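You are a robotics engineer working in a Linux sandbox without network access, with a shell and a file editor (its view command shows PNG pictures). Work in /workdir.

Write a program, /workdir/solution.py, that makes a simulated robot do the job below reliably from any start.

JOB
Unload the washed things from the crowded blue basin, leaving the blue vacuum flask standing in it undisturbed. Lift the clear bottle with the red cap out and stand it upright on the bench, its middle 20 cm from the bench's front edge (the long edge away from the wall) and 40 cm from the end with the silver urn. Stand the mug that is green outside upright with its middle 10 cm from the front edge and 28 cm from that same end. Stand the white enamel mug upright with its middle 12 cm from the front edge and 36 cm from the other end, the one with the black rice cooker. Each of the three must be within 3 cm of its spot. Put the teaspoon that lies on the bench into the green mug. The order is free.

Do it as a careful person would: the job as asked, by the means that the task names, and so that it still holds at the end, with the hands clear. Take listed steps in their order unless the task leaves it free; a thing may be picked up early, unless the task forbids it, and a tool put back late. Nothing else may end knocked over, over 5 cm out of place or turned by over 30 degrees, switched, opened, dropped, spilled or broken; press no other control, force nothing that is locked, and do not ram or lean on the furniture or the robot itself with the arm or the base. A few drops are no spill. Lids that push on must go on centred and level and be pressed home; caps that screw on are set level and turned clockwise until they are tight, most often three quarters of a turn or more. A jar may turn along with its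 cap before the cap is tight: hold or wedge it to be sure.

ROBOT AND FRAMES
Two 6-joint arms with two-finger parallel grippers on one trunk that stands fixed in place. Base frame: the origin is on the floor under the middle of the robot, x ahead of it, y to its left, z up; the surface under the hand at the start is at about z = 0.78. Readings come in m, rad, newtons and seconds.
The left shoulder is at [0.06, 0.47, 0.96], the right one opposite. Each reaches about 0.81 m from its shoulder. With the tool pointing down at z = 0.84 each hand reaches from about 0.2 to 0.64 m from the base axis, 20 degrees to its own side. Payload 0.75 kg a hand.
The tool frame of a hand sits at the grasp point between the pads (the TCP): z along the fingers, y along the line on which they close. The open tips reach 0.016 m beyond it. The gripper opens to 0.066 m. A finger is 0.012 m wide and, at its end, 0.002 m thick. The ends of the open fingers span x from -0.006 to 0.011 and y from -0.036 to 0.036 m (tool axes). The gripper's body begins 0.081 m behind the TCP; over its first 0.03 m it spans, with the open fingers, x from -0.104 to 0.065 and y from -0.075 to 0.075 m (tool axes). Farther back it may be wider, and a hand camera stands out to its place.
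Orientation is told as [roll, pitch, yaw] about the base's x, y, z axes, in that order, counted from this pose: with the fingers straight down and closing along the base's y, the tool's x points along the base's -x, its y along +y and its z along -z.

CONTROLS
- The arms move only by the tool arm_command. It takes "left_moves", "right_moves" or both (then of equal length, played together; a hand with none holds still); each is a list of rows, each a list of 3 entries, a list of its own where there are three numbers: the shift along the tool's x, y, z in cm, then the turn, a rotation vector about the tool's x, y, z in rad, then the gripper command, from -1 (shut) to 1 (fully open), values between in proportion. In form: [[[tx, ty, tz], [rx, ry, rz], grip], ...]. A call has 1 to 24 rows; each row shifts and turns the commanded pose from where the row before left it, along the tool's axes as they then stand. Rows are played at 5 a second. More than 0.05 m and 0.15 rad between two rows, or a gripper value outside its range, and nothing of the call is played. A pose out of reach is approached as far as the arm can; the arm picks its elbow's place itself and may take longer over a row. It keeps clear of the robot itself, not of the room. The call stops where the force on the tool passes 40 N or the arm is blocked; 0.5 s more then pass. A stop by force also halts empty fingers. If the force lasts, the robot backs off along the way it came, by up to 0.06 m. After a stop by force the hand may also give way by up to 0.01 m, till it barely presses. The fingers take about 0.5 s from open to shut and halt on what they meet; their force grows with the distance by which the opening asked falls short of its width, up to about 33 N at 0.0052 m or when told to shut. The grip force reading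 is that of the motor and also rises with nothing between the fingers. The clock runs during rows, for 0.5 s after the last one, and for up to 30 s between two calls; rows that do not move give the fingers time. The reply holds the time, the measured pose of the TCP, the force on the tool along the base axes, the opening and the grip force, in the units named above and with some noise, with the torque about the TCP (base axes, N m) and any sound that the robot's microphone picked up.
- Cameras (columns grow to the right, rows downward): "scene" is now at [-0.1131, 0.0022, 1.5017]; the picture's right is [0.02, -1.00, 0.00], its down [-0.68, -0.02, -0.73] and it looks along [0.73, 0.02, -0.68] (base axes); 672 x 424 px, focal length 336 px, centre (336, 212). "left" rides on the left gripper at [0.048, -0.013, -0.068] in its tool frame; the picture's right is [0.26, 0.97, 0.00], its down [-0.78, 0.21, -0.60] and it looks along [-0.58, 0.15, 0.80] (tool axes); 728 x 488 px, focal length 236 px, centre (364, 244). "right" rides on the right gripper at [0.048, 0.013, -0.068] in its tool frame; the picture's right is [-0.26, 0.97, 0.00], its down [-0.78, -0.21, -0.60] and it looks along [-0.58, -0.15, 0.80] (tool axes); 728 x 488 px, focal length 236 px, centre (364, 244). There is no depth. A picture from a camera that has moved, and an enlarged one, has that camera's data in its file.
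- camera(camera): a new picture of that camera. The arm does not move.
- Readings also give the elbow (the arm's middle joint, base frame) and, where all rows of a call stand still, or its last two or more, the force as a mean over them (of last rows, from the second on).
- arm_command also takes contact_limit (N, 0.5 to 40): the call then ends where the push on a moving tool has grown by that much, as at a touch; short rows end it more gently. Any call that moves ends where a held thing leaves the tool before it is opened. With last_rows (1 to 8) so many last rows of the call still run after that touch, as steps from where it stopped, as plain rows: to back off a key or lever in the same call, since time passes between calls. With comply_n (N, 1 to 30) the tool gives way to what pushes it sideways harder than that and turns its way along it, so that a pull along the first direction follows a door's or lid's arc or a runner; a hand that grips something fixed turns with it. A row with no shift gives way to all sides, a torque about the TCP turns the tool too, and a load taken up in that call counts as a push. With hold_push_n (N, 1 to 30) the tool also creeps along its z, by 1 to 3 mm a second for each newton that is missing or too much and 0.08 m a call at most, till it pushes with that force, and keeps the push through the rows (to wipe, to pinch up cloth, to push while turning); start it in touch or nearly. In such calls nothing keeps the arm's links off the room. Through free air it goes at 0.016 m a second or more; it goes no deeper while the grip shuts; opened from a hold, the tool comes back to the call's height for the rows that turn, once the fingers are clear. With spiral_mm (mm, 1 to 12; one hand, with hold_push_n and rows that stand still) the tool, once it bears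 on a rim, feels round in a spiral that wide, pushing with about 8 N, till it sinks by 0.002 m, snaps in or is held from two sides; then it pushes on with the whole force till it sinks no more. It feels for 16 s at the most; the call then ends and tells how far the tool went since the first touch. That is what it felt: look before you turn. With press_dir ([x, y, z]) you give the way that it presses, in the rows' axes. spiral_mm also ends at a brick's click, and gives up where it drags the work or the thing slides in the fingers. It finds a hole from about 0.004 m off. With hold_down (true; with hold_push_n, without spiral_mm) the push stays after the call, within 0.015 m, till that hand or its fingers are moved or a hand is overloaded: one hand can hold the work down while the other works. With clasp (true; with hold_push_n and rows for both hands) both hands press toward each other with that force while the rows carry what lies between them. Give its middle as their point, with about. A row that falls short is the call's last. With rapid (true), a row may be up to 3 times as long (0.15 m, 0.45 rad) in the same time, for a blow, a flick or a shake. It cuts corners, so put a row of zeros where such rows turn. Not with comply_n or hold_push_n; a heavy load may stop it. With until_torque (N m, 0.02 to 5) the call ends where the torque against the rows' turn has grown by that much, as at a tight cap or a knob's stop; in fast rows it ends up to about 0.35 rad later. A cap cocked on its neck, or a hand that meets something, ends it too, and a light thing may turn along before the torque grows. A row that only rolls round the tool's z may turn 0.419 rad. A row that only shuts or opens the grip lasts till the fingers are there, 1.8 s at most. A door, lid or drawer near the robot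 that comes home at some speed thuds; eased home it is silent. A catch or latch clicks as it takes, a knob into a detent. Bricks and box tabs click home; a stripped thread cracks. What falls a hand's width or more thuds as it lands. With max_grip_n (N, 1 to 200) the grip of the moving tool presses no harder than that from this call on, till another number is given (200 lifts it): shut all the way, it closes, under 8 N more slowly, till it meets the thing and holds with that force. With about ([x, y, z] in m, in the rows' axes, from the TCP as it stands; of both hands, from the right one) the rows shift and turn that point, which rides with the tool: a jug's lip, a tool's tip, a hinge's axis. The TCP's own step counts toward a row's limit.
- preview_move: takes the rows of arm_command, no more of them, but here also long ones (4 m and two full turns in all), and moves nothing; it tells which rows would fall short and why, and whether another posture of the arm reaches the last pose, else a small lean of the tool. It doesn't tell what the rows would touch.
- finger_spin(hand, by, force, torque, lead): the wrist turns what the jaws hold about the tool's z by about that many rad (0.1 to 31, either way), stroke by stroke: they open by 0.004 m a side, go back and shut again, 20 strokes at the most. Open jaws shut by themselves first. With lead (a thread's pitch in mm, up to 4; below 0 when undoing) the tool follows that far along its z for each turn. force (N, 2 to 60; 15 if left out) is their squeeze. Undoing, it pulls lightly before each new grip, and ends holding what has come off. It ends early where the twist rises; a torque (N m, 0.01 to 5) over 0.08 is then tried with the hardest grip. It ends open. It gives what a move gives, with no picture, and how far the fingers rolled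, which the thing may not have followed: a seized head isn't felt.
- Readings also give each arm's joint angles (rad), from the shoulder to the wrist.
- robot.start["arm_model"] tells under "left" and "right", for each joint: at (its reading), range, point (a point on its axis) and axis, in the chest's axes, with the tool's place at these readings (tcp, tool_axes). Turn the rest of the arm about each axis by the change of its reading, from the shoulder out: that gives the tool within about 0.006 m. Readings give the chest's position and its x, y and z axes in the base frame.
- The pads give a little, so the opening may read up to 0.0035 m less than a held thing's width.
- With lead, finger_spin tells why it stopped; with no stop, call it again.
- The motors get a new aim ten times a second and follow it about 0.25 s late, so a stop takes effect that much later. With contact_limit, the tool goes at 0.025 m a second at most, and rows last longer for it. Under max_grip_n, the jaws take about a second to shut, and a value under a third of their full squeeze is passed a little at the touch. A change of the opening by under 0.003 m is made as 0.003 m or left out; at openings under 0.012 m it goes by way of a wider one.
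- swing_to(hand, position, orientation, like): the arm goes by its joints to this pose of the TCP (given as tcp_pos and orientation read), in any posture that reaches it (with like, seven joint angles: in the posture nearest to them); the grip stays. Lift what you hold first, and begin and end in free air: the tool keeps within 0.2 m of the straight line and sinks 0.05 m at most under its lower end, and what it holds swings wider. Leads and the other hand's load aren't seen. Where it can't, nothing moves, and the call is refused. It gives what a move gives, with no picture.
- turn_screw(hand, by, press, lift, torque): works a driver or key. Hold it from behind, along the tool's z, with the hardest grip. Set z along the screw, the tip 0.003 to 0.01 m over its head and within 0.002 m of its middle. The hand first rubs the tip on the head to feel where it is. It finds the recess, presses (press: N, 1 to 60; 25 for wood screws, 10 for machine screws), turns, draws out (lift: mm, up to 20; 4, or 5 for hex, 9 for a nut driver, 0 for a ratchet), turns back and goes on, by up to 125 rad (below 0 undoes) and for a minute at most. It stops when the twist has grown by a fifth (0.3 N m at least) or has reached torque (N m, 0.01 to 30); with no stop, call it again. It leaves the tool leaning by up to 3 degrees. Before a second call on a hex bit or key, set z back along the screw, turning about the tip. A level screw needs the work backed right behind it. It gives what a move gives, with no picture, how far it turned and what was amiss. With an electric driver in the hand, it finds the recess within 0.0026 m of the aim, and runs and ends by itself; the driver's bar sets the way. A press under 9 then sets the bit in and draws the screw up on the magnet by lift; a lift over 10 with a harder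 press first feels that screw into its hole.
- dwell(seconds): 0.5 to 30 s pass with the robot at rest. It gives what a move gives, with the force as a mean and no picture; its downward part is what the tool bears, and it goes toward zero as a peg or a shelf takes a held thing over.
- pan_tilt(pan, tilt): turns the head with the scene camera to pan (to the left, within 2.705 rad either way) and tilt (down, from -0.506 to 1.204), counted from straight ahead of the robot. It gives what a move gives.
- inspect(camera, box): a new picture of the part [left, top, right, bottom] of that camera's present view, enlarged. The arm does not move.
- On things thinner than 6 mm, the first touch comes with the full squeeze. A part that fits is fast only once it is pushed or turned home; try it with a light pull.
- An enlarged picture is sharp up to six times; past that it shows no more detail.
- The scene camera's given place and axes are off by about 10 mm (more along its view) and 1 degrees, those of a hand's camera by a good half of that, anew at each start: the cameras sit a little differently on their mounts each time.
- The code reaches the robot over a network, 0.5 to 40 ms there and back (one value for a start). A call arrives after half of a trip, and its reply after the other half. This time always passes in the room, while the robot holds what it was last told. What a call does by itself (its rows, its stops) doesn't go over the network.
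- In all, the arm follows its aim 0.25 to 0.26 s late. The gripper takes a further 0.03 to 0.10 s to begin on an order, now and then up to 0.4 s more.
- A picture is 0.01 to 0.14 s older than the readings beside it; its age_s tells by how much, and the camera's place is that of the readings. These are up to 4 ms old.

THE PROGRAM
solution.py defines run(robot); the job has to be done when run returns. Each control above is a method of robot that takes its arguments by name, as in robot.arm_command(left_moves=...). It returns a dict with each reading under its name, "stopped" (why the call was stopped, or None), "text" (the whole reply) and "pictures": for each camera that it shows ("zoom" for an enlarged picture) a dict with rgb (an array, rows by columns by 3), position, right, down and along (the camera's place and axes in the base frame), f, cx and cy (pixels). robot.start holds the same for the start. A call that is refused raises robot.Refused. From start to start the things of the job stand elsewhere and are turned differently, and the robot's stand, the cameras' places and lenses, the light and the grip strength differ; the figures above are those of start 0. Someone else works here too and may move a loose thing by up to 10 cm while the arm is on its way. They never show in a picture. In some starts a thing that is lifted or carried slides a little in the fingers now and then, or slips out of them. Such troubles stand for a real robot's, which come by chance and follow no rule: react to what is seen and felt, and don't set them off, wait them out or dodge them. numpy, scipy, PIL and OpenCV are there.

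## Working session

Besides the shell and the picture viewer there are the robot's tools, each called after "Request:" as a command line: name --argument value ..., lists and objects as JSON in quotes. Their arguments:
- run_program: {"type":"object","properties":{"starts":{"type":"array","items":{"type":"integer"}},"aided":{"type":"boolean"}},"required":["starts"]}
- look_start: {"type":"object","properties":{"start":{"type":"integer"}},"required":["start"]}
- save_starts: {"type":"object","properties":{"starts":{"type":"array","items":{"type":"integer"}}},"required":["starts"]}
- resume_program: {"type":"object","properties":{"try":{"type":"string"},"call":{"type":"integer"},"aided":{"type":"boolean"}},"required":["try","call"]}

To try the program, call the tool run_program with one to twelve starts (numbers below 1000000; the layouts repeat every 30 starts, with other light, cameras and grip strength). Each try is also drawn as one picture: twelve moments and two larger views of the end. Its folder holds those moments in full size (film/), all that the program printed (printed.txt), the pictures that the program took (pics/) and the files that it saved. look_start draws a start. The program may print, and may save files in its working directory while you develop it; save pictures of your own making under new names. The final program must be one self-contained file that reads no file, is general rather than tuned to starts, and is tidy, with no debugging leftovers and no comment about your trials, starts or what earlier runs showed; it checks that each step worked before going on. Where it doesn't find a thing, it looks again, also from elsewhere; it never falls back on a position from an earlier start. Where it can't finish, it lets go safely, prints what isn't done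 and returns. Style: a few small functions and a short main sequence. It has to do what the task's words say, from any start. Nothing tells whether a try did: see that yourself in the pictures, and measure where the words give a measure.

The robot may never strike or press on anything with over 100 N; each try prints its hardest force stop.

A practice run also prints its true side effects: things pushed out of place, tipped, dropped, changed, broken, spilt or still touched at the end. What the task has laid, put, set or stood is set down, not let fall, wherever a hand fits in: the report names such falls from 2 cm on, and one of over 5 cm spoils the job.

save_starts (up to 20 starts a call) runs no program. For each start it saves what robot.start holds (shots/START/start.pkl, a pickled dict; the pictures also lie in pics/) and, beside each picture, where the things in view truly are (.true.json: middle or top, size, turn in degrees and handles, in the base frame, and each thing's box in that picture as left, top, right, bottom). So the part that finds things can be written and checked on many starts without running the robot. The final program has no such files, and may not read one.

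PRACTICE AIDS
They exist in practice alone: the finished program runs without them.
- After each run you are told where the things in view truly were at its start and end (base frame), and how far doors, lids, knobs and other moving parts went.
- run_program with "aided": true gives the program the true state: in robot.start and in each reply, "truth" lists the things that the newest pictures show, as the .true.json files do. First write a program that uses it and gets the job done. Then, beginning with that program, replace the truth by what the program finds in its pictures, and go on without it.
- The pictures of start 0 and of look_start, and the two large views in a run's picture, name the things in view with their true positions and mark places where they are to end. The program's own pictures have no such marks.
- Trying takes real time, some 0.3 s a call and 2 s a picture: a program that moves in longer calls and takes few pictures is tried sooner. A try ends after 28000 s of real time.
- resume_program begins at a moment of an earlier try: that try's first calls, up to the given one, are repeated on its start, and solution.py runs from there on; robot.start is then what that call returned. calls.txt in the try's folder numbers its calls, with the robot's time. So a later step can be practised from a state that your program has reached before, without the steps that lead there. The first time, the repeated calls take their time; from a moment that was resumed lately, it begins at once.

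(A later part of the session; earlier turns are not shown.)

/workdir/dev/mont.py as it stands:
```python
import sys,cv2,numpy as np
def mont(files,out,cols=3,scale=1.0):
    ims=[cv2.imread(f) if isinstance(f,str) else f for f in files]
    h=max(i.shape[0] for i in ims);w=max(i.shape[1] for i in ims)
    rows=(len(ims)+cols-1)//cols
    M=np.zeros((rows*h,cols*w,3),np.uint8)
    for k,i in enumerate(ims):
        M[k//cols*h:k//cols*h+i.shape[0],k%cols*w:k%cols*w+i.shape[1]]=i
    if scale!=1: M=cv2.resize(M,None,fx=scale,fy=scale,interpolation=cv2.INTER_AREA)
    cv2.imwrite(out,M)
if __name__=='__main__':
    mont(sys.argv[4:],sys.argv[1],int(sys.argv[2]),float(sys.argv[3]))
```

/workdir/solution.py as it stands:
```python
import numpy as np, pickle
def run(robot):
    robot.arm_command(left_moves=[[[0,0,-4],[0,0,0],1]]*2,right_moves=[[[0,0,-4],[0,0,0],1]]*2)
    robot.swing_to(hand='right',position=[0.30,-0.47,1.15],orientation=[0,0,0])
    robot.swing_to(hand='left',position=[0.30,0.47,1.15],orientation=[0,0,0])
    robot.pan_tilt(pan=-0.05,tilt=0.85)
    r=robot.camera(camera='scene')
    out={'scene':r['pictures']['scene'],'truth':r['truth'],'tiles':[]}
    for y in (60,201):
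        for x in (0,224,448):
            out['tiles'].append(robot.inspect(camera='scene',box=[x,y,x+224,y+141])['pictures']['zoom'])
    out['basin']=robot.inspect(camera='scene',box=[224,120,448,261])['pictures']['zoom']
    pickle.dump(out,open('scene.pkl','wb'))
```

View /tmp/m.png

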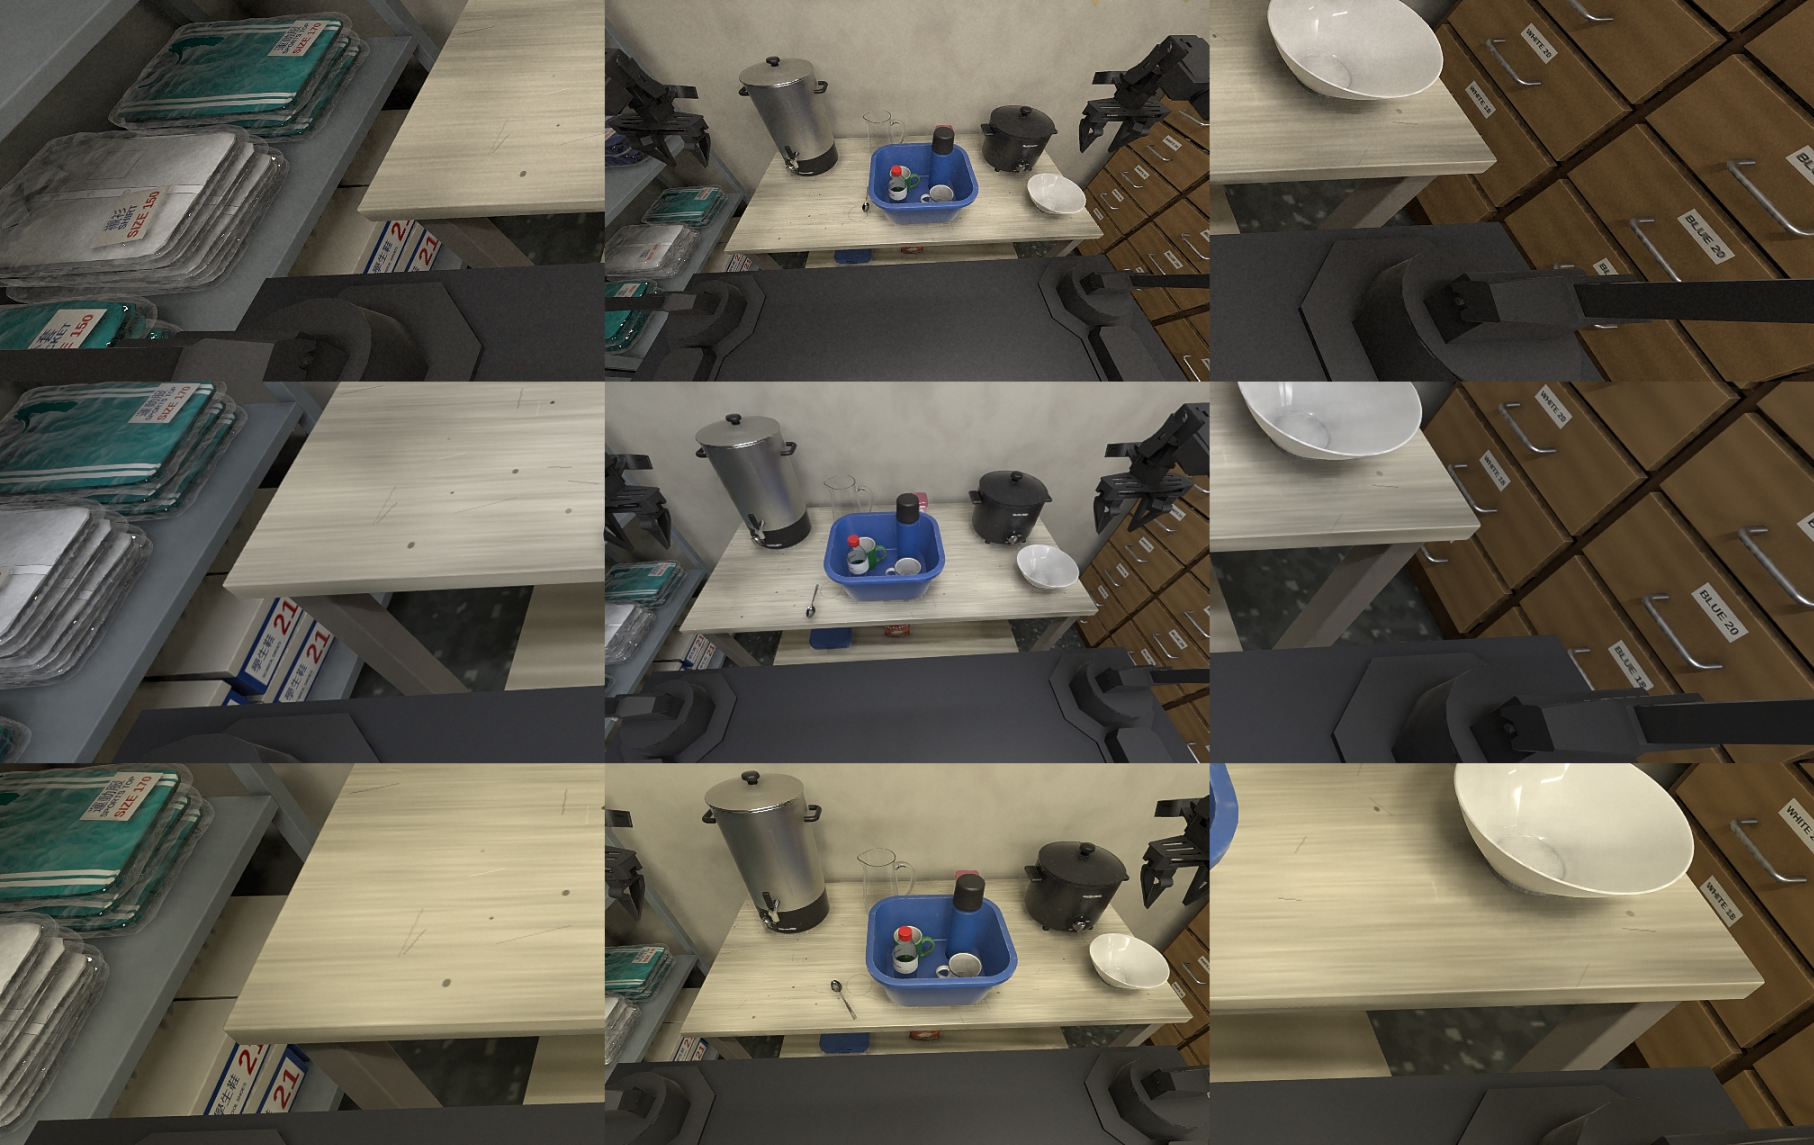

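```bash
cd /workdir && cat > dev/vis0.py <<'E'
import cv2
import numpy as np
from scipy.ndimage import gaussian_filter1d
from scipy.optimize import least_squares
from scipy.signal import find_peaks
from scipy.spatial.transform import Rotation

BENCH_Z = 0.78
BENCH_LENGTH, BENCH_DEPTH = 1.30, 0.61

def turn(vector):
    return Rotation.from_rotvec(vector).as_matrix()

class View:
    def __init__(self, picture, fix=np.zeros(6)):
        self.rgb = picture["rgb"].astype(np.float32)
        self.origin = picture["position"] + fix[:3]
        self.axes = turn(fix[3:]) @ np.column_stack([picture[k] for k in ("right", "down", "along")])
        self.f = picture["f"]
        self.centre = np.array([picture["cx"], picture["cy"]]) - 0.5

    def project(self, points):
        local = (points - self.origin) @ self.axes
        return self.centre + self.f * local[..., :2] / np.maximum(local[..., 2:], 1e-3)

    def rays(self, pixels):
        flat = (pixels - self.centre) / self.f
        return flat @ self.axes[:, :2].T + self.axes[:, 2]

    def on_level(self, pixels, z):
        rays = self.rays(pixels)
        return self.origin + rays * (z - self.origin[2]) / rays[..., 2:]

    def sample(self, points, image=None):
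        pixels = self.project(points).astype(np.float32)
        image = self.rgb if image is None else image
        flat = pixels.reshape(len(pixels), -1, 2)
        return cv2.remap(image, flat, None, cv2.INTER_LINEAR, borderMode=cv2.BORDER_REPLICATE).reshape(points.shape[:-1] + image.shape[2:])

def bench_edge(view, axis, outside, inside, along):
    """Pixels of a straight edge of the bench top, which gets brighter from `outside` to `inside`."""
    across = np.linspace(outside, inside, int(abs(inside - outside) / 0.001))
    grey = view.rgb.mean(2)
    grey /= np.percentile(grey, 90)
    slopes = np.linspace(-0.1, 0.1, 81)
    points = np.full((len(slopes), len(across), len(along), 3), BENCH_Z)
    points[..., axis] = across[:, None] + slopes[:, None, None] * (along - along.mean())
    points[..., 1 - axis] = along
    step = gaussian_filter1d(view.sample(points, grey), 2, axis=1, order=1)
    score = np.tanh(step / 0.015).mean(2)
    best = score.max(0)
    place = find_peaks(best, height=0.8 * best.max())[0][-1]
    slope = score[:, place].argmax()
    near = slice(max(place - 4, 0), place + 5)
    weight = np.maximum(step[slope, near], 0) ** 2 + 1e-12
    found = (points[slope, near] * weight[..., None]).sum(0) / weight.sum(0)[:, None]
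    return view.project(found[step[slope, place] > 0.005])

def calibrate(picture):
    view = View(picture)
    front = bench_edge(view, 0, 0.15, 0.5, np.linspace(-0.5, 0.5, 60))
    x = view.on_level(front, BENCH_Z)[:, 0].mean()
    left = bench_edge(view, 1, 0.85, 0.4, x + np.linspace(0.02, 0.45, 50))
    y = view.on_level(left, BENCH_Z)[:, 1].mean() - BENCH_LENGTH / 2
    right = bench_edge(view, 1, y - 0.73, y - 0.58, x + np.linspace(0.02, 0.47, 70))
    back = bench_edge(view, 0, x + 0.69, x + 0.55, y + np.linspace(-0.33, 0.33, 50))
    edges = [(front, 0, 0), (back, 0, BENCH_DEPTH), (left, 1, BENCH_LENGTH / 2), (right, 1, -BENCH_LENGTH / 2)]

    def misfit(p):
        seen = View(picture, p[:6])
        gaps = [((seen.on_level(pixels, BENCH_Z) - [p[6], p[7], 0]) @ turn([0, 0, p[8]]))[:, axis] - place
                for pixels, axis, place in edges]
        return np.concatenate([np.concatenate(gaps) / 0.002, p[:3] / 0.012, p[3:6] / 0.02, p[8:] / 0.005])

    fit = least_squares(misfit, [0, 0, 0, 0, 0, 0, x, y, 0], loss="soft_l1", x_scale=0.01)
    print([len(e[0]) for e in edges], np.abs(fit.fun[:-7]).mean().round(2), np.abs(fit.fun[:-7]).max().round(2))
    return fit.x
E
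cat > dev/t_cal.py <<'E'
import pickle
from vis0 import *
from mont import mont
np.set_printoptions(precision=4,suppress=True)
def rrect(hx,hy,r,n=12):
    a=np.linspace(0,np.pi/2,n); out=[]
    for k,(sx,sy) in enumerate([(1,1),(-1,1),(-1,-1),(1,-1)]):
        out.append(np.stack([sx*(hx-r)+r*np.cos(a+k*np.pi/2),sy*(hy-r)+r*np.sin(a+k*np.pi/2),a*0],1))
    return np.concatenate(out)
ims=[]
for s in [0,1,2,7,9,11]:
    d=pickle.load(open(f'runs/005_start{s}/scene.pkl','rb')); p=d['scene']
    T={t['name']:np.array(t.get('centre',t.get('top'))) for t in d['truth']}
    t=T['urn tap lever']; fx=t[0]-0.29; cy=t[1]-0.45
    x=calibrate(p); print(s,x, x[6]-fx,x[7]-cy)
    fix=x[:6].copy(); fix[:2]-=[x[6]-fx,x[7]-cy]
    v=View(d['basin'],fix); K=1.45; im=cv2.resize(d['basin']['rgb'][...,::-1],None,fx=K,fy=K,interpolation=cv2.INTER_CUBIC)
    b=T['water bottle']-[-0.055,0.085,0]; b[2]=0
    def draw(P,c=(0,255,255)):
        for u in (v.project(P)+0.5)*K-0.5: cv2.circle(im,(int(u[0]*8),int(u[1]*8)),8,c,-1,cv2.LINE_AA,3)
    draw(rrect(0.16,0.18,0.08)+b+[0,0,0.925]); draw(rrect(0.143,0.163,0.063)+b+[0,0,0.93]); draw(rrect(0.11,0.13,0.05)+b+[0,0,0.782])
    for o,r in [((-0.055,0.085,0.994),0.015),((0.045,0.076,0.879),0.039),((-0.05,-0.071,0.864),0.043),((0.055,-0.075,0.983),0.037),((-0.055,0.085,0.89),0.031)]:
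        draw(rrect(r,r,r,5)+b+o)
    if s in(0,2,9,11): ims.append(im)
mont(ims,'/tmp/m.png',2)
E
python3 dev/t_cal.py
```

```text
[60, 38, 50, 48] 0.53 2.2
0 [ 0.     -0.      0.0046  0.0149  0.0316  0.0015  0.2165 -0.0186 -0.0001] -0.013450552969778096 -0.01856768791252409
[60, 33, 50, 46] 0.61 2.26
1 [ 0.      0.      0.0076 -0.0007  0.0117  0.0035  0.2215 -0.0494 -0.0002] -0.00850726084214376 0.0006268026694320056
[59, 40, 50, 44] 0.44 1.22
2 [-0.      0.      0.007  -0.02    0.0226 -0.0042  0.3202 -0.1133  0.0003] -0.009821351258082478 -0.013325257885270197
[60, 34, 50, 47] 0.57 1.68
7 [-0.     -0.     -0.0059  0.0081  0.002   0.006   0.2604 -0.0509 -0.0004] -0.01957804390989093 -0.0008885226793202416
[60, 35, 50, 51] 0.54 1.63
9 [-0.     -0.      0.0031 -0.0026  0.0076 -0.0066  0.3066  0.0065  0.0004] -0.023382860026778307 0.006523895722631392
[60, 36, 50, 40] 0.51 1.83
11 [ 0.      0.     -0.0004 -0.0035 -0.0027  0.0127  0.2666 -0.1081 -0.0007] -0.013367321904857232 -0.008105175876418222
```

View /tmp/m.png

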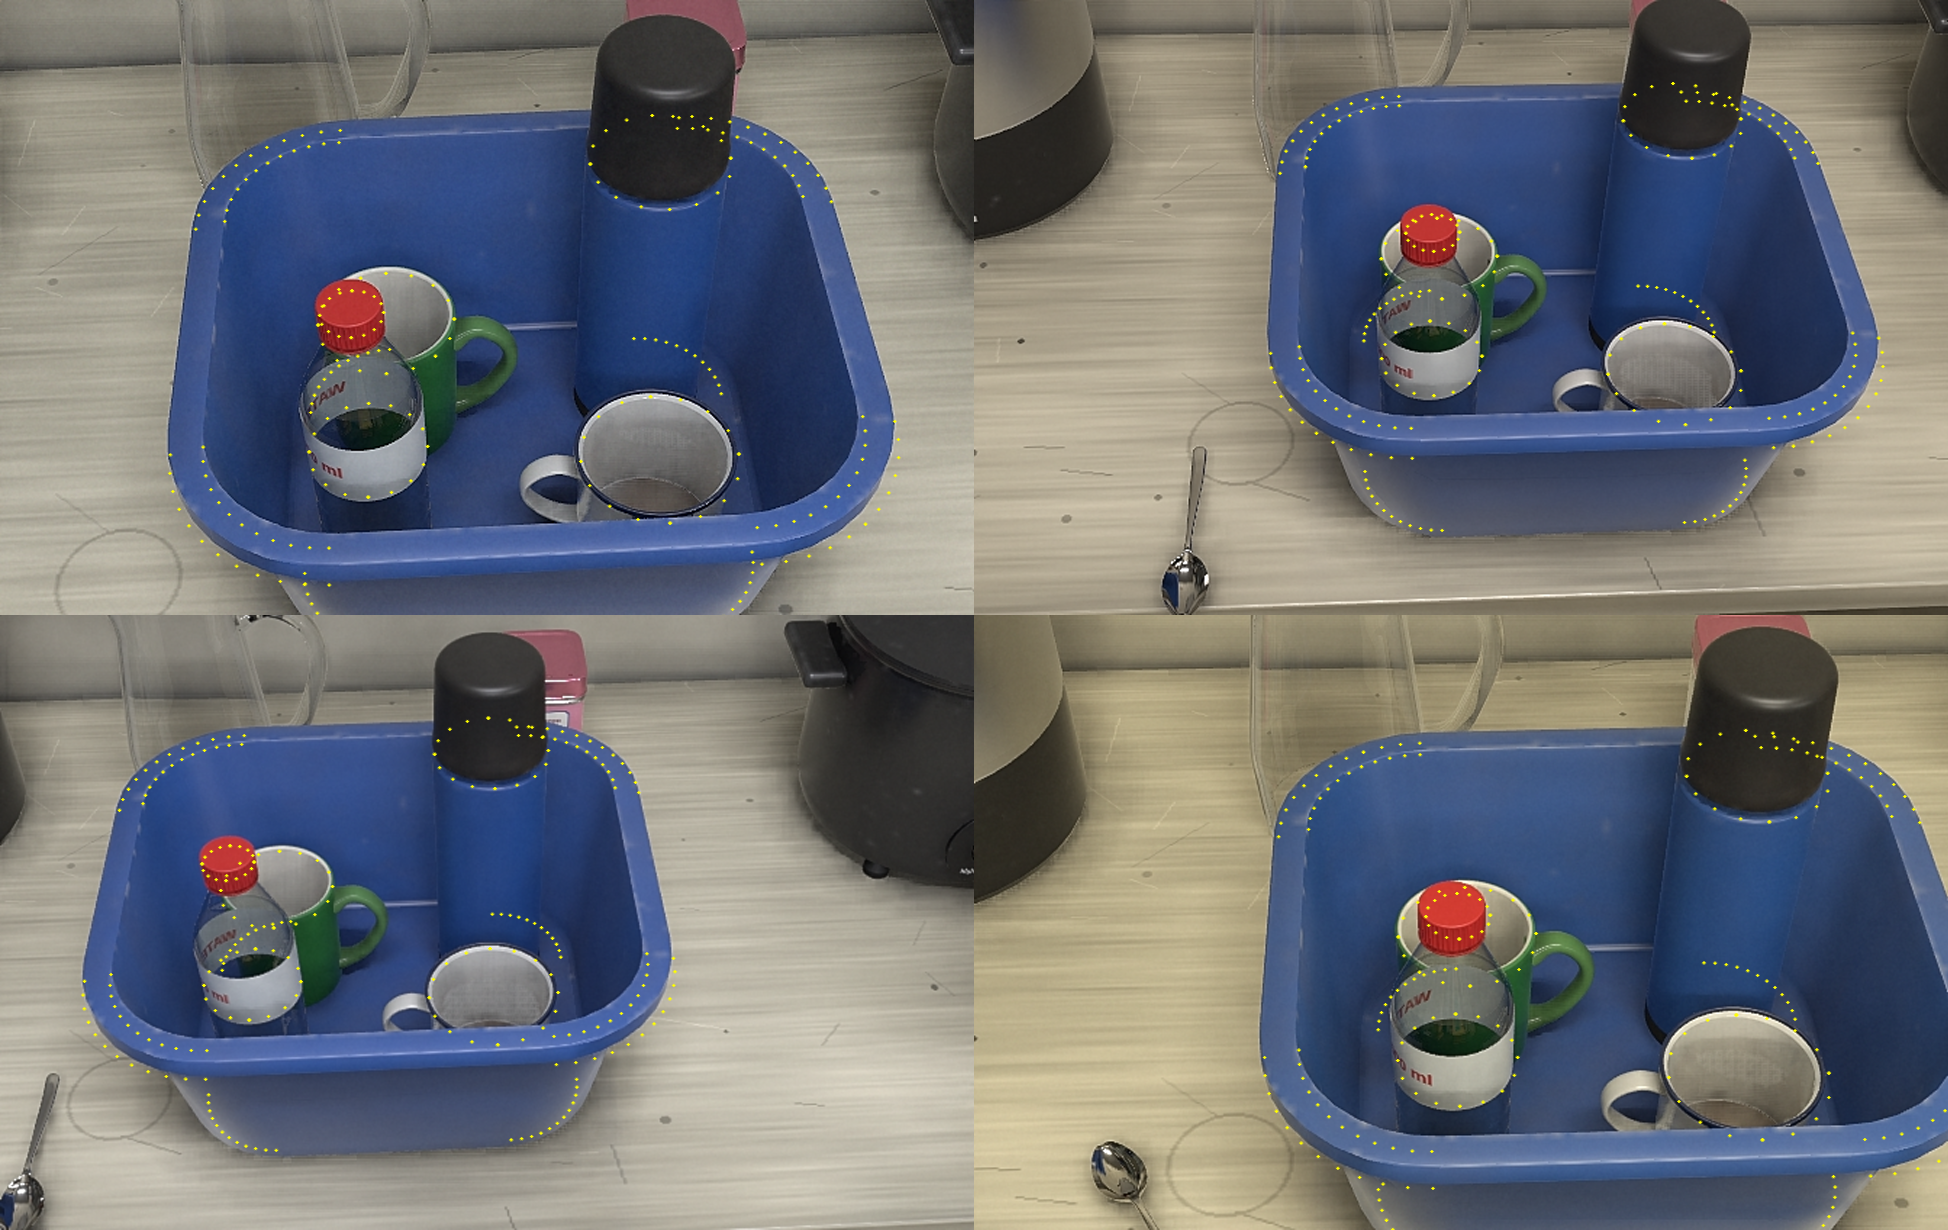

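```bash
cd /workdir && sed -i 's/1.30, 0.61/1.30, 0.62/' dev/vis0.py && sed -i 's/fx=t\[0\]-0.29;/fx=t[0]-0.295;/; s/draw(rrect(0.16,0.18,0.08)+b+\[0,0,0.925\]); draw(rrect(0.143,0.163,0.063)+b+\[0,0,0.93\]); draw(rrect(0.11,0.13,0.05)/draw(rrect(0.16,0.18,0.088)+b+[0,0,0.922]); draw(rrect(0.142,0.162,0.07)+b+[0,0,0.93]); draw(rrect(0.12,0.14,0.048)/; s/in(0,2,9,11)/in(0,2)/' dev/t_cal.py && python3 dev/t_cal.py
```

```text
[60, 38, 50, 48] 0.21 1.38
0 [ 0.      0.     -0.0026  0.0175  0.0182  0.0033  0.2244 -0.0143 -0.0002] -0.000629143687601863 -0.014316323080595088
[60, 33, 50, 46] 0.24 1.22
1 [ 0.     -0.      0.0005  0.0017 -0.0015  0.0054  0.2293 -0.0453 -0.0003] 0.004331295441017208 0.004716733302409085
[59, 40, 50, 44] 0.25 1.27
2 [ 0.      0.      0.0003 -0.0156  0.011  -0.0008  0.3271 -0.1056  0.    ] 0.0021153907926775295 -0.0055739325404327855
[60, 34, 50, 47] 0.25 1.39
7 [-0.      0.     -0.0129  0.0112 -0.0103  0.0083  0.2674 -0.0455 -0.0005] -0.007635734977195718 0.004473586376429632
[60, 35, 50, 51] 0.22 1.14
9 [ 0.      0.     -0.0049 -0.0011 -0.0048 -0.0052  0.3135  0.0093  0.0003] -0.011522726582011311 0.00927883484455435
[60, 36, 50, 40] 0.2 1.16
11 [-0.     -0.     -0.0069  0.0004 -0.0148  0.0156  0.2739 -0.1014 -0.0008] -0.001123137522512807 -0.0014269348955964767
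```

View /tmp/m.png

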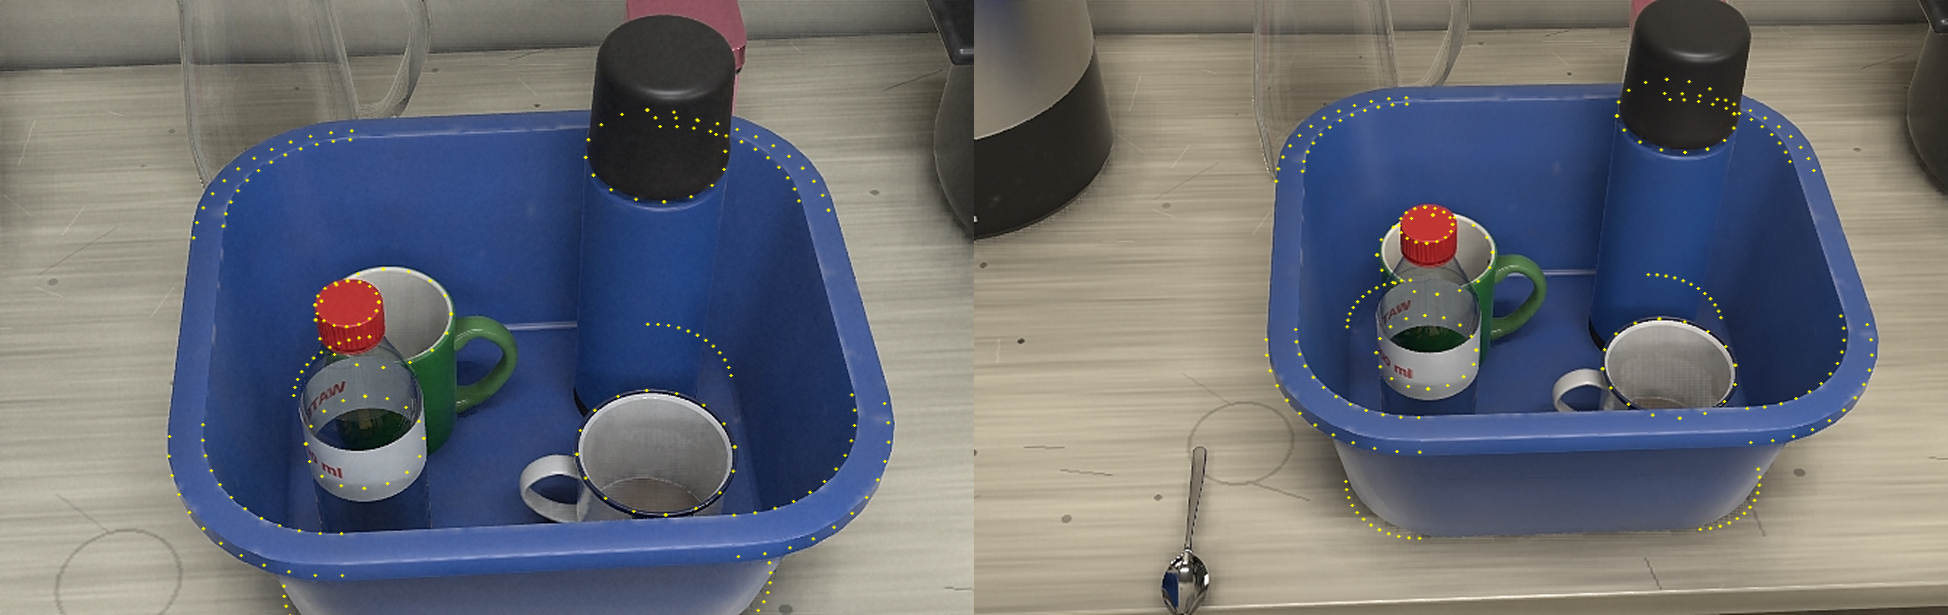

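```bash
cd /workdir
cat > dev/kin0.py <<'E'
import numpy as np, json, itertools
from scipy.spatial.transform import Rotation
def turn(v): return Rotation.from_rotvec(v).as_matrix()
SIDE={'left':1,'right':-1}
UPPER=np.hypot(0.05955,0.3); BEND=np.arctan2(0.05955,0.3)
def joints(hand,p,R):
    sh=np.array([0.06,0.47*SIDE[hand],0.96])
    w=p-0.1997*R[...,2]; d=w-sh
    span=np.linalg.norm(d,axis=-1); head=np.arctan2(d[...,1],d[...,0]); el=np.arcsin(d[...,2]/span)
    up=el+np.arccos(np.clip((UPPER**2+span**2-0.09)/(2*UPPER*span),-1,1))
    elbow=sh+UPPER*np.stack([np.cos(up)*np.cos(head),np.cos(up)*np.sin(head),np.sin(up)],-1)
    fx=(w-elbow)/np.linalg.norm(w-elbow,axis=-1,keepdims=True)
    fy=np.stack([-np.sin(head),np.cos(head),0*head],-1); fz=np.cross(fx,fy)
    dot=lambda a,b:(a*b).sum(-1)
    q5=np.arccos(np.clip(dot(fx,R[...,2]),-1,1)); q4=np.arctan2(dot(fy,R[...,2]),-dot(fz,R[...,2])); q6=np.arctan2(dot(fx,R[...,1]),-dot(fx,R[...,0]))
    return span,q4,q5,q6,elbow,w
def box(x,y,z,n): return np.array(list(itertools.product(np.linspace(*x,n[0]),np.linspace(*y,n[1]),np.linspace(*z,n[2]))))
def body(hand,opening):
    P=[]
    for z,hw,t in [(0.016,0.006,0.003),(0,0.012,0.011),(-0.015,0.017,0.02),(-0.028,0.022,0.027),(-0.042,0.027,0.028),(-0.06,0.022,0.028)]:
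        P.append(box((0.002-hw,0.002+hw),(-opening/2-t,opening/2+t),(z,z),(2,2,1)))
    P.append(box((-0.03,0.034),(-0.075,0.075),(-0.1,-0.073),(3,11,2)))
    P.append(box((-0.11,-0.055),(-0.024,0.024),(-0.135,-0.088),(4,3,3)))
    P.append(box((0.045,0.066),(-0.015*SIDE[hand]-0.01,-0.015*SIDE[hand]+0.01),(-0.088,-0.068),(2,2,2)))
    P.append(box((-0.03,0.025),(-0.025,0.025),(-0.22,-0.11),(2,2,6)))
    return np.concatenate(P)
def basin_d(P,c):
    q=np.abs(P[...,:2]-c)-[0.072,0.092]
    d=np.linalg.norm(np.maximum(q,0),axis=-1)+np.minimum(q.max(-1),0); z=P[...,2]
    zc=np.clip(z,0.78,0.925)
    wall=np.hypot(d-(0.046+(zc-0.78)/6),z-zc)-0.002
    lip=np.hypot(d-np.clip(d,0.074,0.084),z-0.925)-0.005
    return np.minimum(wall,lip)
def cyl_d(P,c,r,top):
    a=np.linalg.norm(P[...,:2]-c,axis=-1)-r; b=P[...,2]-top
    return np.hypot(np.maximum(a,0),np.maximum(b,0))+np.minimum(np.maximum(a,b),0)
def frames(yaw,tilt,lean,flip):
    R=Rotation.from_euler('ZXY',np.stack([yaw,lean,-tilt],-1)).as_matrix()@np.diag([-1.,1,-1])
    return R*np.stack([flip,flip,flip*0+1],-1)[:,None,:]
def clearance(hand,p,R,opening,b,cyls):
    span,q4,q5,q6,el,w=joints(hand,p,R)
    P=p[:,None]+np.einsum('nij,kj->nki',R,body(hand,opening))
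    F=el[:,None]+(w-el)[:,None]*np.linspace(0,1,10)[:,None]
    def sd(P): return np.min([basin_d(P,b)]+[cyl_d(P,*c) for c in cyls],0).min(1)
    return np.minimum(sd(P),sd(F)-0.03)
def layouts():
    for s in range(30):
        th={}
        for c in ['scene','left','right']:
            for t in json.load(open(f'shots/{s}/pics/000_{c}.true.json'))['things']: th[t['name']]=t
        yield s,np.array(th['basin']['centre'][:2]),th
E
cat > dev/t_plan.py <<'E'
from kin0 import *
G=np.array(list(itertools.product(np.radians(np.arange(-180,180,7.5)),np.radians(np.arange(0,51,5)),np.radians([-15,-7,0,7,15]),[1,-1])))
R=frames(*G.T)
side=np.stack([-np.sin(G[:,0]),np.cos(G[:,0]),G[:,0]*0],1)
def best(hand,c,r,z,b,cyls,maxlean,op=0.03):
    out=(-1,)
    for sg in (1,-1):
        p=np.array([*c,z])+sg*r*side
        span,q4,q5,q6,_,_=joints(hand,p,R)
        ok=np.where((span<0.592)&(abs(q4)<2.9)&(abs(q6)<2.9)&(q5<2.15)&(q5>0.25)&(abs(G[:,2])<=np.radians(maxlean)+1e-6))[0]
        if not len(ok): continue
        cl=clearance(hand,p[ok],R[ok],op,b,cyls); i=cl.argmax()
        if cl[i]*1000>out[0]: out=(int(cl[i]*1000),*np.degrees(G[ok[i],:3]).round().astype(int).tolist(),int(G[ok[i],3]),sg)
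    return out
for s,b,th in layouts():
    if s not in (0,1,2,3,5,7,8,9,10,11,15,16,24,26,27): continue
    fl=(b+[0.055,-0.075],0.038,1.049); en=(b+[-0.05,-0.071],0.043,0.864); gr=(b+[0.045,0.076],0.039,0.879)
    print(s,b,'green L',*[best('left',gr[0],0.037,0.866,b,[fl],m) for m in (0,7,15)],'R',best('right',gr[0],0.037,0.866,b,[fl],7))
    print('      enamel R',*[best('right',en[0],0.041,0.851,b,[fl],m) for m in (0,7,15)])
E
python3 dev/t_plan.py
```

```text
0 [ 0.42  -0.023] green L (45, 75, 15, 0, 1, 1) (45, 75, 15, 0, 1, 1) (45, 75, 15, 0, 1, 1) R (46, 90, 15, -7, 1, 1)
      enamel R (16, -165, 5, 0, 1, -1) (16, -165, 10, 7, -1, -1) (18, -172, 5, 15, -1, -1)
1 [ 0.394 -0.05 ] green L (39, 82, 10, 0, 1, 1) (42, 75, 20, -7, 1, 1) (42, 82, 20, -15, 1, 1) R (46, 90, 15, -7, 1, 1)
      enamel R (16, -165, 5, 0, 1, -1) (16, -165, 10, 7, -1, -1) (18, -172, 5, 15, -1, -1)
2 [ 0.493 -0.1  ] green L (18, -15, 50, 0, 1, -1) (18, -15, 50, 0, 1, -1) (22, -22, 50, 15, 1, -1) R (46, 90, 15, -7, 1, 1)
      enamel R (16, -165, 5, 0, 1, -1) (16, -165, 10, 7, -1, -1) (18, -172, 5, 15, -1, -1)
3 [ 0.52  -0.089] green L (10, -22, 45, 0, 1, -1) (14, -22, 50, 7, 1, -1) (19, -7, 50, -15, 1, -1) R (38, 68, 25, -7, -1, 1)
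      enamel R (16, -165, 5, 0, 1, -1) (16, -165, 10, 7, -1, -1) (18, -172, 5, 15, -1, -1)
5 [ 0.47  -0.026] green L (31, -7, 45, 0, 1, -1) (34, -7, 50, 7, 1, -1) (41, 75, 20, -15, 1, 1) R (34, -7, 50, 7, 1, -1)
      enamel R (16, -165, 5, 0, 1, -1) (16, -165, 10, 7, -1, -1) (16, -165, 10, 7, -1, -1)
7 [ 0.47  -0.076] green L (31, -7, 45, 0, 1, -1) (34, -7, 50, 7, 1, -1) (34, -7, 50, 7, 1, -1) R (46, 90, 15, -7, 1, 1)
      enamel R (16, -165, 5, 0, 1, -1) (16, -165, 10, 7, -1, -1) (18, -172, 5, 15, -1, -1)
8 [ 0.52  -0.021] green L (31, -7, 45, 0, 1, -1) (34, -7, 50, 7, 1, -1) (34, -7, 50, 7, 1, -1) R (28, 53, 45, -7, 1, 1)
      enamel R (11, -150, 5, 0, 1, -1) (14, -158, 5, -7, 1, -1) (14, -158, 5, -7, 1, -1)
9 [0.52  0.022] green L (31, -7, 45, 0, 1, -1) (34, -7, 50, 7, 1, -1) (41, 75, 20, -15, 1, 1) R (-1,)
      enamel R (5, 0, 50, 0, -1, 1) (5, 0, 50, -7, -1, 1) (8, -53, 10, 15, -1, 1)
10 [ 0.52  -0.038] green L (31, -7, 45, 0, 1, -1) (34, -7, 50, 7, 1, -1) (34, -7, 50, 7, 1, -1) R (34, -7, 50, 7, 1, -1)
      enamel R (16, -165, 5, 0, 1, -1) (16, -165, 5, 0, 1, -1) (16, -165, 5, 0, 1, -1)
11 [ 0.45 -0.1 ] green L (31, -7, 45, 0, 1, -1) (31, -7, 45, 0, 1, -1) (31, -7, 45, 0, 1, -1) R (46, 90, 15, -7, 1, 1)
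      enamel R (16, -165, 5, 0, 1, -1) (16, -165, 10, 7, -1, -1) (18, -172, 5, 15, -1, -1)
15 [ 0.47  -0.139] green L (7, -22, 50, 0, 1, -1) (7, -22, 50, 0, 1, -1) (13, -53, 35, 15, 1, -1) R (46, 90, 15, -7, 1, 1)
      enamel R (16, -165, 5, 0, 1, -1) (16, -165, 10, 7, -1, -1) (18, -172, 5, 15, -1, -1)
16 [ 0.52 -0.08] green L (18, -15, 50, 0, 1, -1) (24, -7, 50, -7, 1, -1) (24, -7, 50, -7, 1, -1) R (35, 82, 25, -7, 1, 1)
      enamel R (16, -165, 5, 0, 1, -1) (16, -165, 10, 7, -1, -1) (18, -172, 5, 15, -1, -1)
24 [ 0.47  -0.091] green L (29, -7, 50, 0, 1, -1) (29, -7, 50, 0, 1, -1) (29, -7, 50, 0, 1, -1) R (46, 90, 15, -7, 1, 1)
      enamel R (16, -165, 5, 0, 1, -1) (16, -165, 10, 7, -1, -1) (18, -172, 5, 15, -1, -1)
26 [ 0.384 -0.1  ] green L (31, -7, 45, 0, 1, -1) (34, -7, 50, 7, 1, -1) (34, -7, 50, 7, 1, -1) R (46, 90, 15, -7, 1, 1)
      enamel R (16, -165, 5, 0, 1, -1) (16, -165, 10, 7, -1, -1) (18, -172, 5, 15, -1, -1)
27 [ 0.52  -0.088] green L (10, -22, 45, 0, 1, -1) (14, -15, 45, -7, 1, -1) (19, -7, 50, -15, 1, -1) R (38, 68, 25, -7, -1, 1)
      enamel R (16, -165, 5, 0, 1, -1) (16, -165, 10, 7, -1, -1) (18, -172, 5, 15, -1, -1)
```

```bash
cd /workdir
cat > dev/mot0.py <<'E'
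import pickle
DOWN = np.diag([-1., 1, -1])
def fk(hand,q):
    head,up,span,q4,q5,q6=q
    sh=np.array([0.06,0.47*SIDE[hand],0.96])
    A=turn([0,0,head]); w=sh+A@turn([0,-up,0])@[span,0,0]
    fp=-up+np.arccos((span**2+0.09-UPPER**2)/(0.6*span))
    H=A@turn([0,fp,0])@Rotation.from_euler('XYX',[q4,q5,q6]).as_matrix()
    R=np.column_stack([-H[:,2],H[:,1],H[:,0]])
    return w+0.1997*R[:,2],R
def ik(hand,p,R):
    span,q4,q5,q6,e,w=joints(hand,p,R)
    d=w-[0.06,0.47*SIDE[hand],0.96]
    return np.array([np.arctan2(d[1],d[0]),np.arcsin(d[2]/span),span,q4,q5,q6])
def frame(yaw,tilt,lean=0,flip=1):
    return frames(*np.array([[np.radians(yaw)],[np.radians(tilt)],[np.radians(lean)],[flip]]))[0]
LOG=[]
class Arm:
    def __init__(s,robot,hand):
        s.robot=robot;s.hand=hand;s.r=robot.start;s.p,s.R=s.read();s.g=1
    def read(s):
        return np.array(s.r[s.hand+'_tcp_pos']),Rotation.from_euler('xyz',s.r[s.hand+'_orientation']).as_matrix()@DOWN
    def play(s,poses,**kw):
        for i in range(0,len(poses),24):
            rows=[]
            for p,R in poses[i:i+24]:
                rows.append([(100*s.R.T@(p-s.p)).tolist(),Rotation.from_matrix(s.R.T@R).as_rotvec().tolist(),s.g]); s.p,s.R=p,R
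            s.r=s.robot.arm_command(**{s.hand+'_moves':rows},**kw)
            extra=[l for l in s.r['text'].split('\n') if not l.startswith(('left_','right_','chest','head','t:','left joints','right joints'))]
            if extra: print('   EXTRA',extra)
            if s.r['stopped']:
                print('   STOP',s.r['stopped']); s.p,s.R=s.read(); return False
        return True
    def line(s,p,R=None,step=0.02,**kw):
        R=s.R if R is None else R; p=np.array(p)
        rv=Rotation.from_matrix(R@s.R.T).as_rotvec()
        n=int(max(np.linalg.norm(p-s.p)/step,np.linalg.norm(rv)/0.1))+1
        return s.play([(s.p+(p-s.p)*t,turn(rv*t)@s.R) for t in np.arange(1,n+1)/n],**kw)
    def swing(s,p,R):
        a,b=ik(s.hand,s.p,s.R),ik(s.hand,np.array(p),R)
        if b[2]>0.6 or b[4]>2.19: print('   UNREACH',b)
        b[2]=min(b[2],0.603)
        n=3
        while True:
            P=[fk(s.hand,a+(b-a)*(1-np.cos(np.pi*t))/2) for t in np.arange(n+1)/n]
            if all(np.linalg.norm(u[0]-v[0])<0.04 and Rotation.from_matrix(u[1].T@v[1]).magnitude()<0.14 for u,v in zip(P,P[1:])): break
            n+=1
        return s.play(P[1:])
    def grip(s,w,**kw):
        s.g=float(np.clip(w/0.033-1,-1,1)); s.play([(s.p,s.R)],**kw)
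    def show(s,tag):
        p,R=s.read()
        print(tag,'t',s.r['t'],p,'err',((p-s.p)*1000).round(1),np.degrees(Rotation.from_matrix(R@s.R.T).as_rotvec()).round(1),'F',s.r[s.hand+'_wrist_force'],'op',s.r[s.hand+'_opening'],s.r[s.hand+'_finger_force'])
    def look(s,tag):
        r=s.robot.camera(camera=s.hand); LOG.append((tag,s.hand,s.r,r['pictures'][s.hand],r.get('truth')))
        return {t['name']:t for t in r.get('truth',[])}
def zoom(robot,scene,X,tag,size=150):
    u=View(scene).project(np.array(X)); l=int(np.clip(u[0]-size/2,0,672-size)); t=int(np.clip(u[1]-size*0.315,0,424-size*.63-1))
    r=robot.inspect(camera='scene',box=[l,t,l+size,t+int(size*0.63)]); LOG.append((tag,'zoom',None,r['pictures']['zoom'],r.get('truth')))
    return {t['name']:t for t in r.get('truth',[])}
def axis_of(t):
    c=np.array(t['centre']); a=np.radians(t['yaw']); return c-np.array([np.cos(a),np.sin(a),0])*(t['size'][0]-t['size'][1])/2
E
cat > dev/exp1.py <<'E'
UP=np.array([0,0,1.])
def rim_pose(c,r,top,yaw,tilt,lean,flip,sg,depth):
    R=frame(yaw,tilt,lean,flip); a=np.radians(yaw); side=np.array([-np.sin(a),np.cos(a),0]); fw=np.array([np.cos(a),np.sin(a),0])
    z=np.linspace(0.016,-0.04,57); hw=0.006+(0.016-z)*0.36
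    E=np.concatenate([np.stack([0.002+k*hw,0*z,z],1) for k in(1,-1)])@R.T
    h=-depth-E[:,2].min(); sub=E[E[:,2]+h<0]; u=sub@fw
    return np.array([c[0],c[1],top+h])+(sg*r-(sub@side).mean())*side-fw*(u.max()+u.min())/2,R
def run(robot):
    try: main(robot)
    finally: pickle.dump(LOG,open('log.pkl','wb'))
def main(robot):
    L,Rr=Arm(robot,'left'),Arm(robot,'right')
    for a in (L,Rr):
        a.line([a.p[0],a.p[1],1.14]); a.swing([0.40,0.45*SIDE[a.hand],1.27],frame(-15*SIDE[a.hand],75)); a.show('park'); a.look('wall')
    robot.pan_tilt(pan=-0.05,tilt=0.85)
    r=robot.camera(camera='scene'); scene=r['pictures']['scene']; T={t['name']:t for t in r['truth']}; LOG.append(('scene','scene',None,scene,r['truth']))
    x=calibrate(scene); fx,cy=x[6:8]
    cap=np.array(T['water bottle']['centre'])+[0,0,0.095]
    yaw=np.degrees(np.arctan2(cap[1]-0.47,cap[0]-0.06)); R=frame(yaw,55)
    L.swing(cap-0.1*R[:,2],R); L.show('pre'); L.look('cap10')
    L.line(cap-0.05*R[:,2]); T=L.look('cap5'); print(T.get('water bottle'))
    L.line(cap,step=0.01); L.show('at'); L.look('cap0')
    L.grip(0); L.show('shut'); print(L.look('capshut').get('water bottle'))
    L.line(cap+[-0.01,0.01,0.175]); L.show('lift'); print(zoom(robot,scene,L.p-0.1*UP,'lift',220).get('water bottle'))
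    g=np.array([fx+0.12,cy+0.57,0.98]); R=frame(np.degrees(np.arctan2(g[1]-0.47,g[0]-0.06)),55)
    L.swing(g+0.175*UP,R); L.line(g+0.03*UP); L.show('over'); print(zoom(robot,scene,L.p-0.1*UP,'over',220).get('water bottle'))
    for i in range(8):
        L.line(L.p-0.005*UP,step=0.003); L.show('dn')
    print(L.look('down').get('water bottle'))
    L.grip(0.066); L.line(L.p-0.05*R[:,2]); print(L.look('rel').get('water bottle')); L.line(L.p+0.08*UP)
    T=zoom(robot,scene,cap-0.1*UP,'basin',200)
    c=axis_of(T['mug']); args=(-7,35,0,1,-1,0.022); p,R=rim_pose(c,0.037,0.879,*args)
    L.swing(p+0.16*UP-0.03*R[:,2],R); L.look('g16'); L.grip(0.045); L.line(p+0.06*UP); L.show('pre'); print(L.look('g6').get('mug')); L.line(p,step=0.01); L.show('at'); L.look('g0');zoom(robot,scene,p,'at',112)
    L.grip(0); L.show('shut'); print(L.look('gshut').get('mug')); L.line(p+[-0.02,0.0,0.18]); L.show('lift'); print(L.look('glift').get('mug'));zoom(robot,scene,L.p,'lift',150)
    g=np.array([fx+0.11,cy+0.33,0]); p,R=rim_pose(g,0.037,0.875,-30,*args[1:])
    L.swing(p+0.18*UP,R); L.line(p+0.03*UP); L.line(p-0.01*UP,step=0.003,contact_limit=6); L.show('down'); print(L.look('gdown').get('mug')); L.grip(0.045); L.line(p+0.06*UP)
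    for args in [(-30,0,0,1,-1,0.015),(-30,0,0,1,-1,0.028),(-30,25,0,1,-1,0.022),(-30,50,0,1,-1,0.018),(-30,20,15,1,-1,0.022),(-30,20,-15,1,-1,0.022)]:
        print(args)
        t=L.look('try')['mug']; print(' before',t['centre'],t['yaw'],t['tilt'])
        p,R=rim_pose(axis_of(t),0.037,0.875,*args); L.swing(p+0.06*UP,R); L.line(p,step=0.01); L.look('try0'); L.grip(0); L.show(' shut')
        L.line(p+0.04*UP); robot.dwell(seconds=2); t=zoom(robot,scene,L.p,'held',130).get('mug'); L.look('held'); L.show(' up'); print(' held',t and (t['centre'],t['yaw'],t['tilt'],t['foot_top_z']))
        L.line(p,step=0.005); L.grip(0.045); L.line(p+0.06*UP)
E
cat dev/vis0.py dev/kin0.py dev/mot0.py dev/exp1.py > solution.py; python3 - <<'E'
exec(open('/workdir/solution.py').read())
p=np.array([0.4,0.1,0.9]);R=frame(-20,30,10)
q=ik('left',p,R);print(q,fk('left',q)[0],np.abs(fk('left',q)[1]-R).max(),R[:,2])
print(ik('left',np.array([0.4,0.45,1.27]),frame(-15,75)))
E
```

```text
[-0.99586117  0.24901859  0.44762236  0.61135287  0.82426209 -0.9667872 ] [0.4 0.1 0.9] 1.1796119636642288e-16 [ 0.52128058 -0.02969559 -0.85286853]
[ 0.19231944  1.16227689  0.39411815 -0.70794928  0.70969714  0.70156072]
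```

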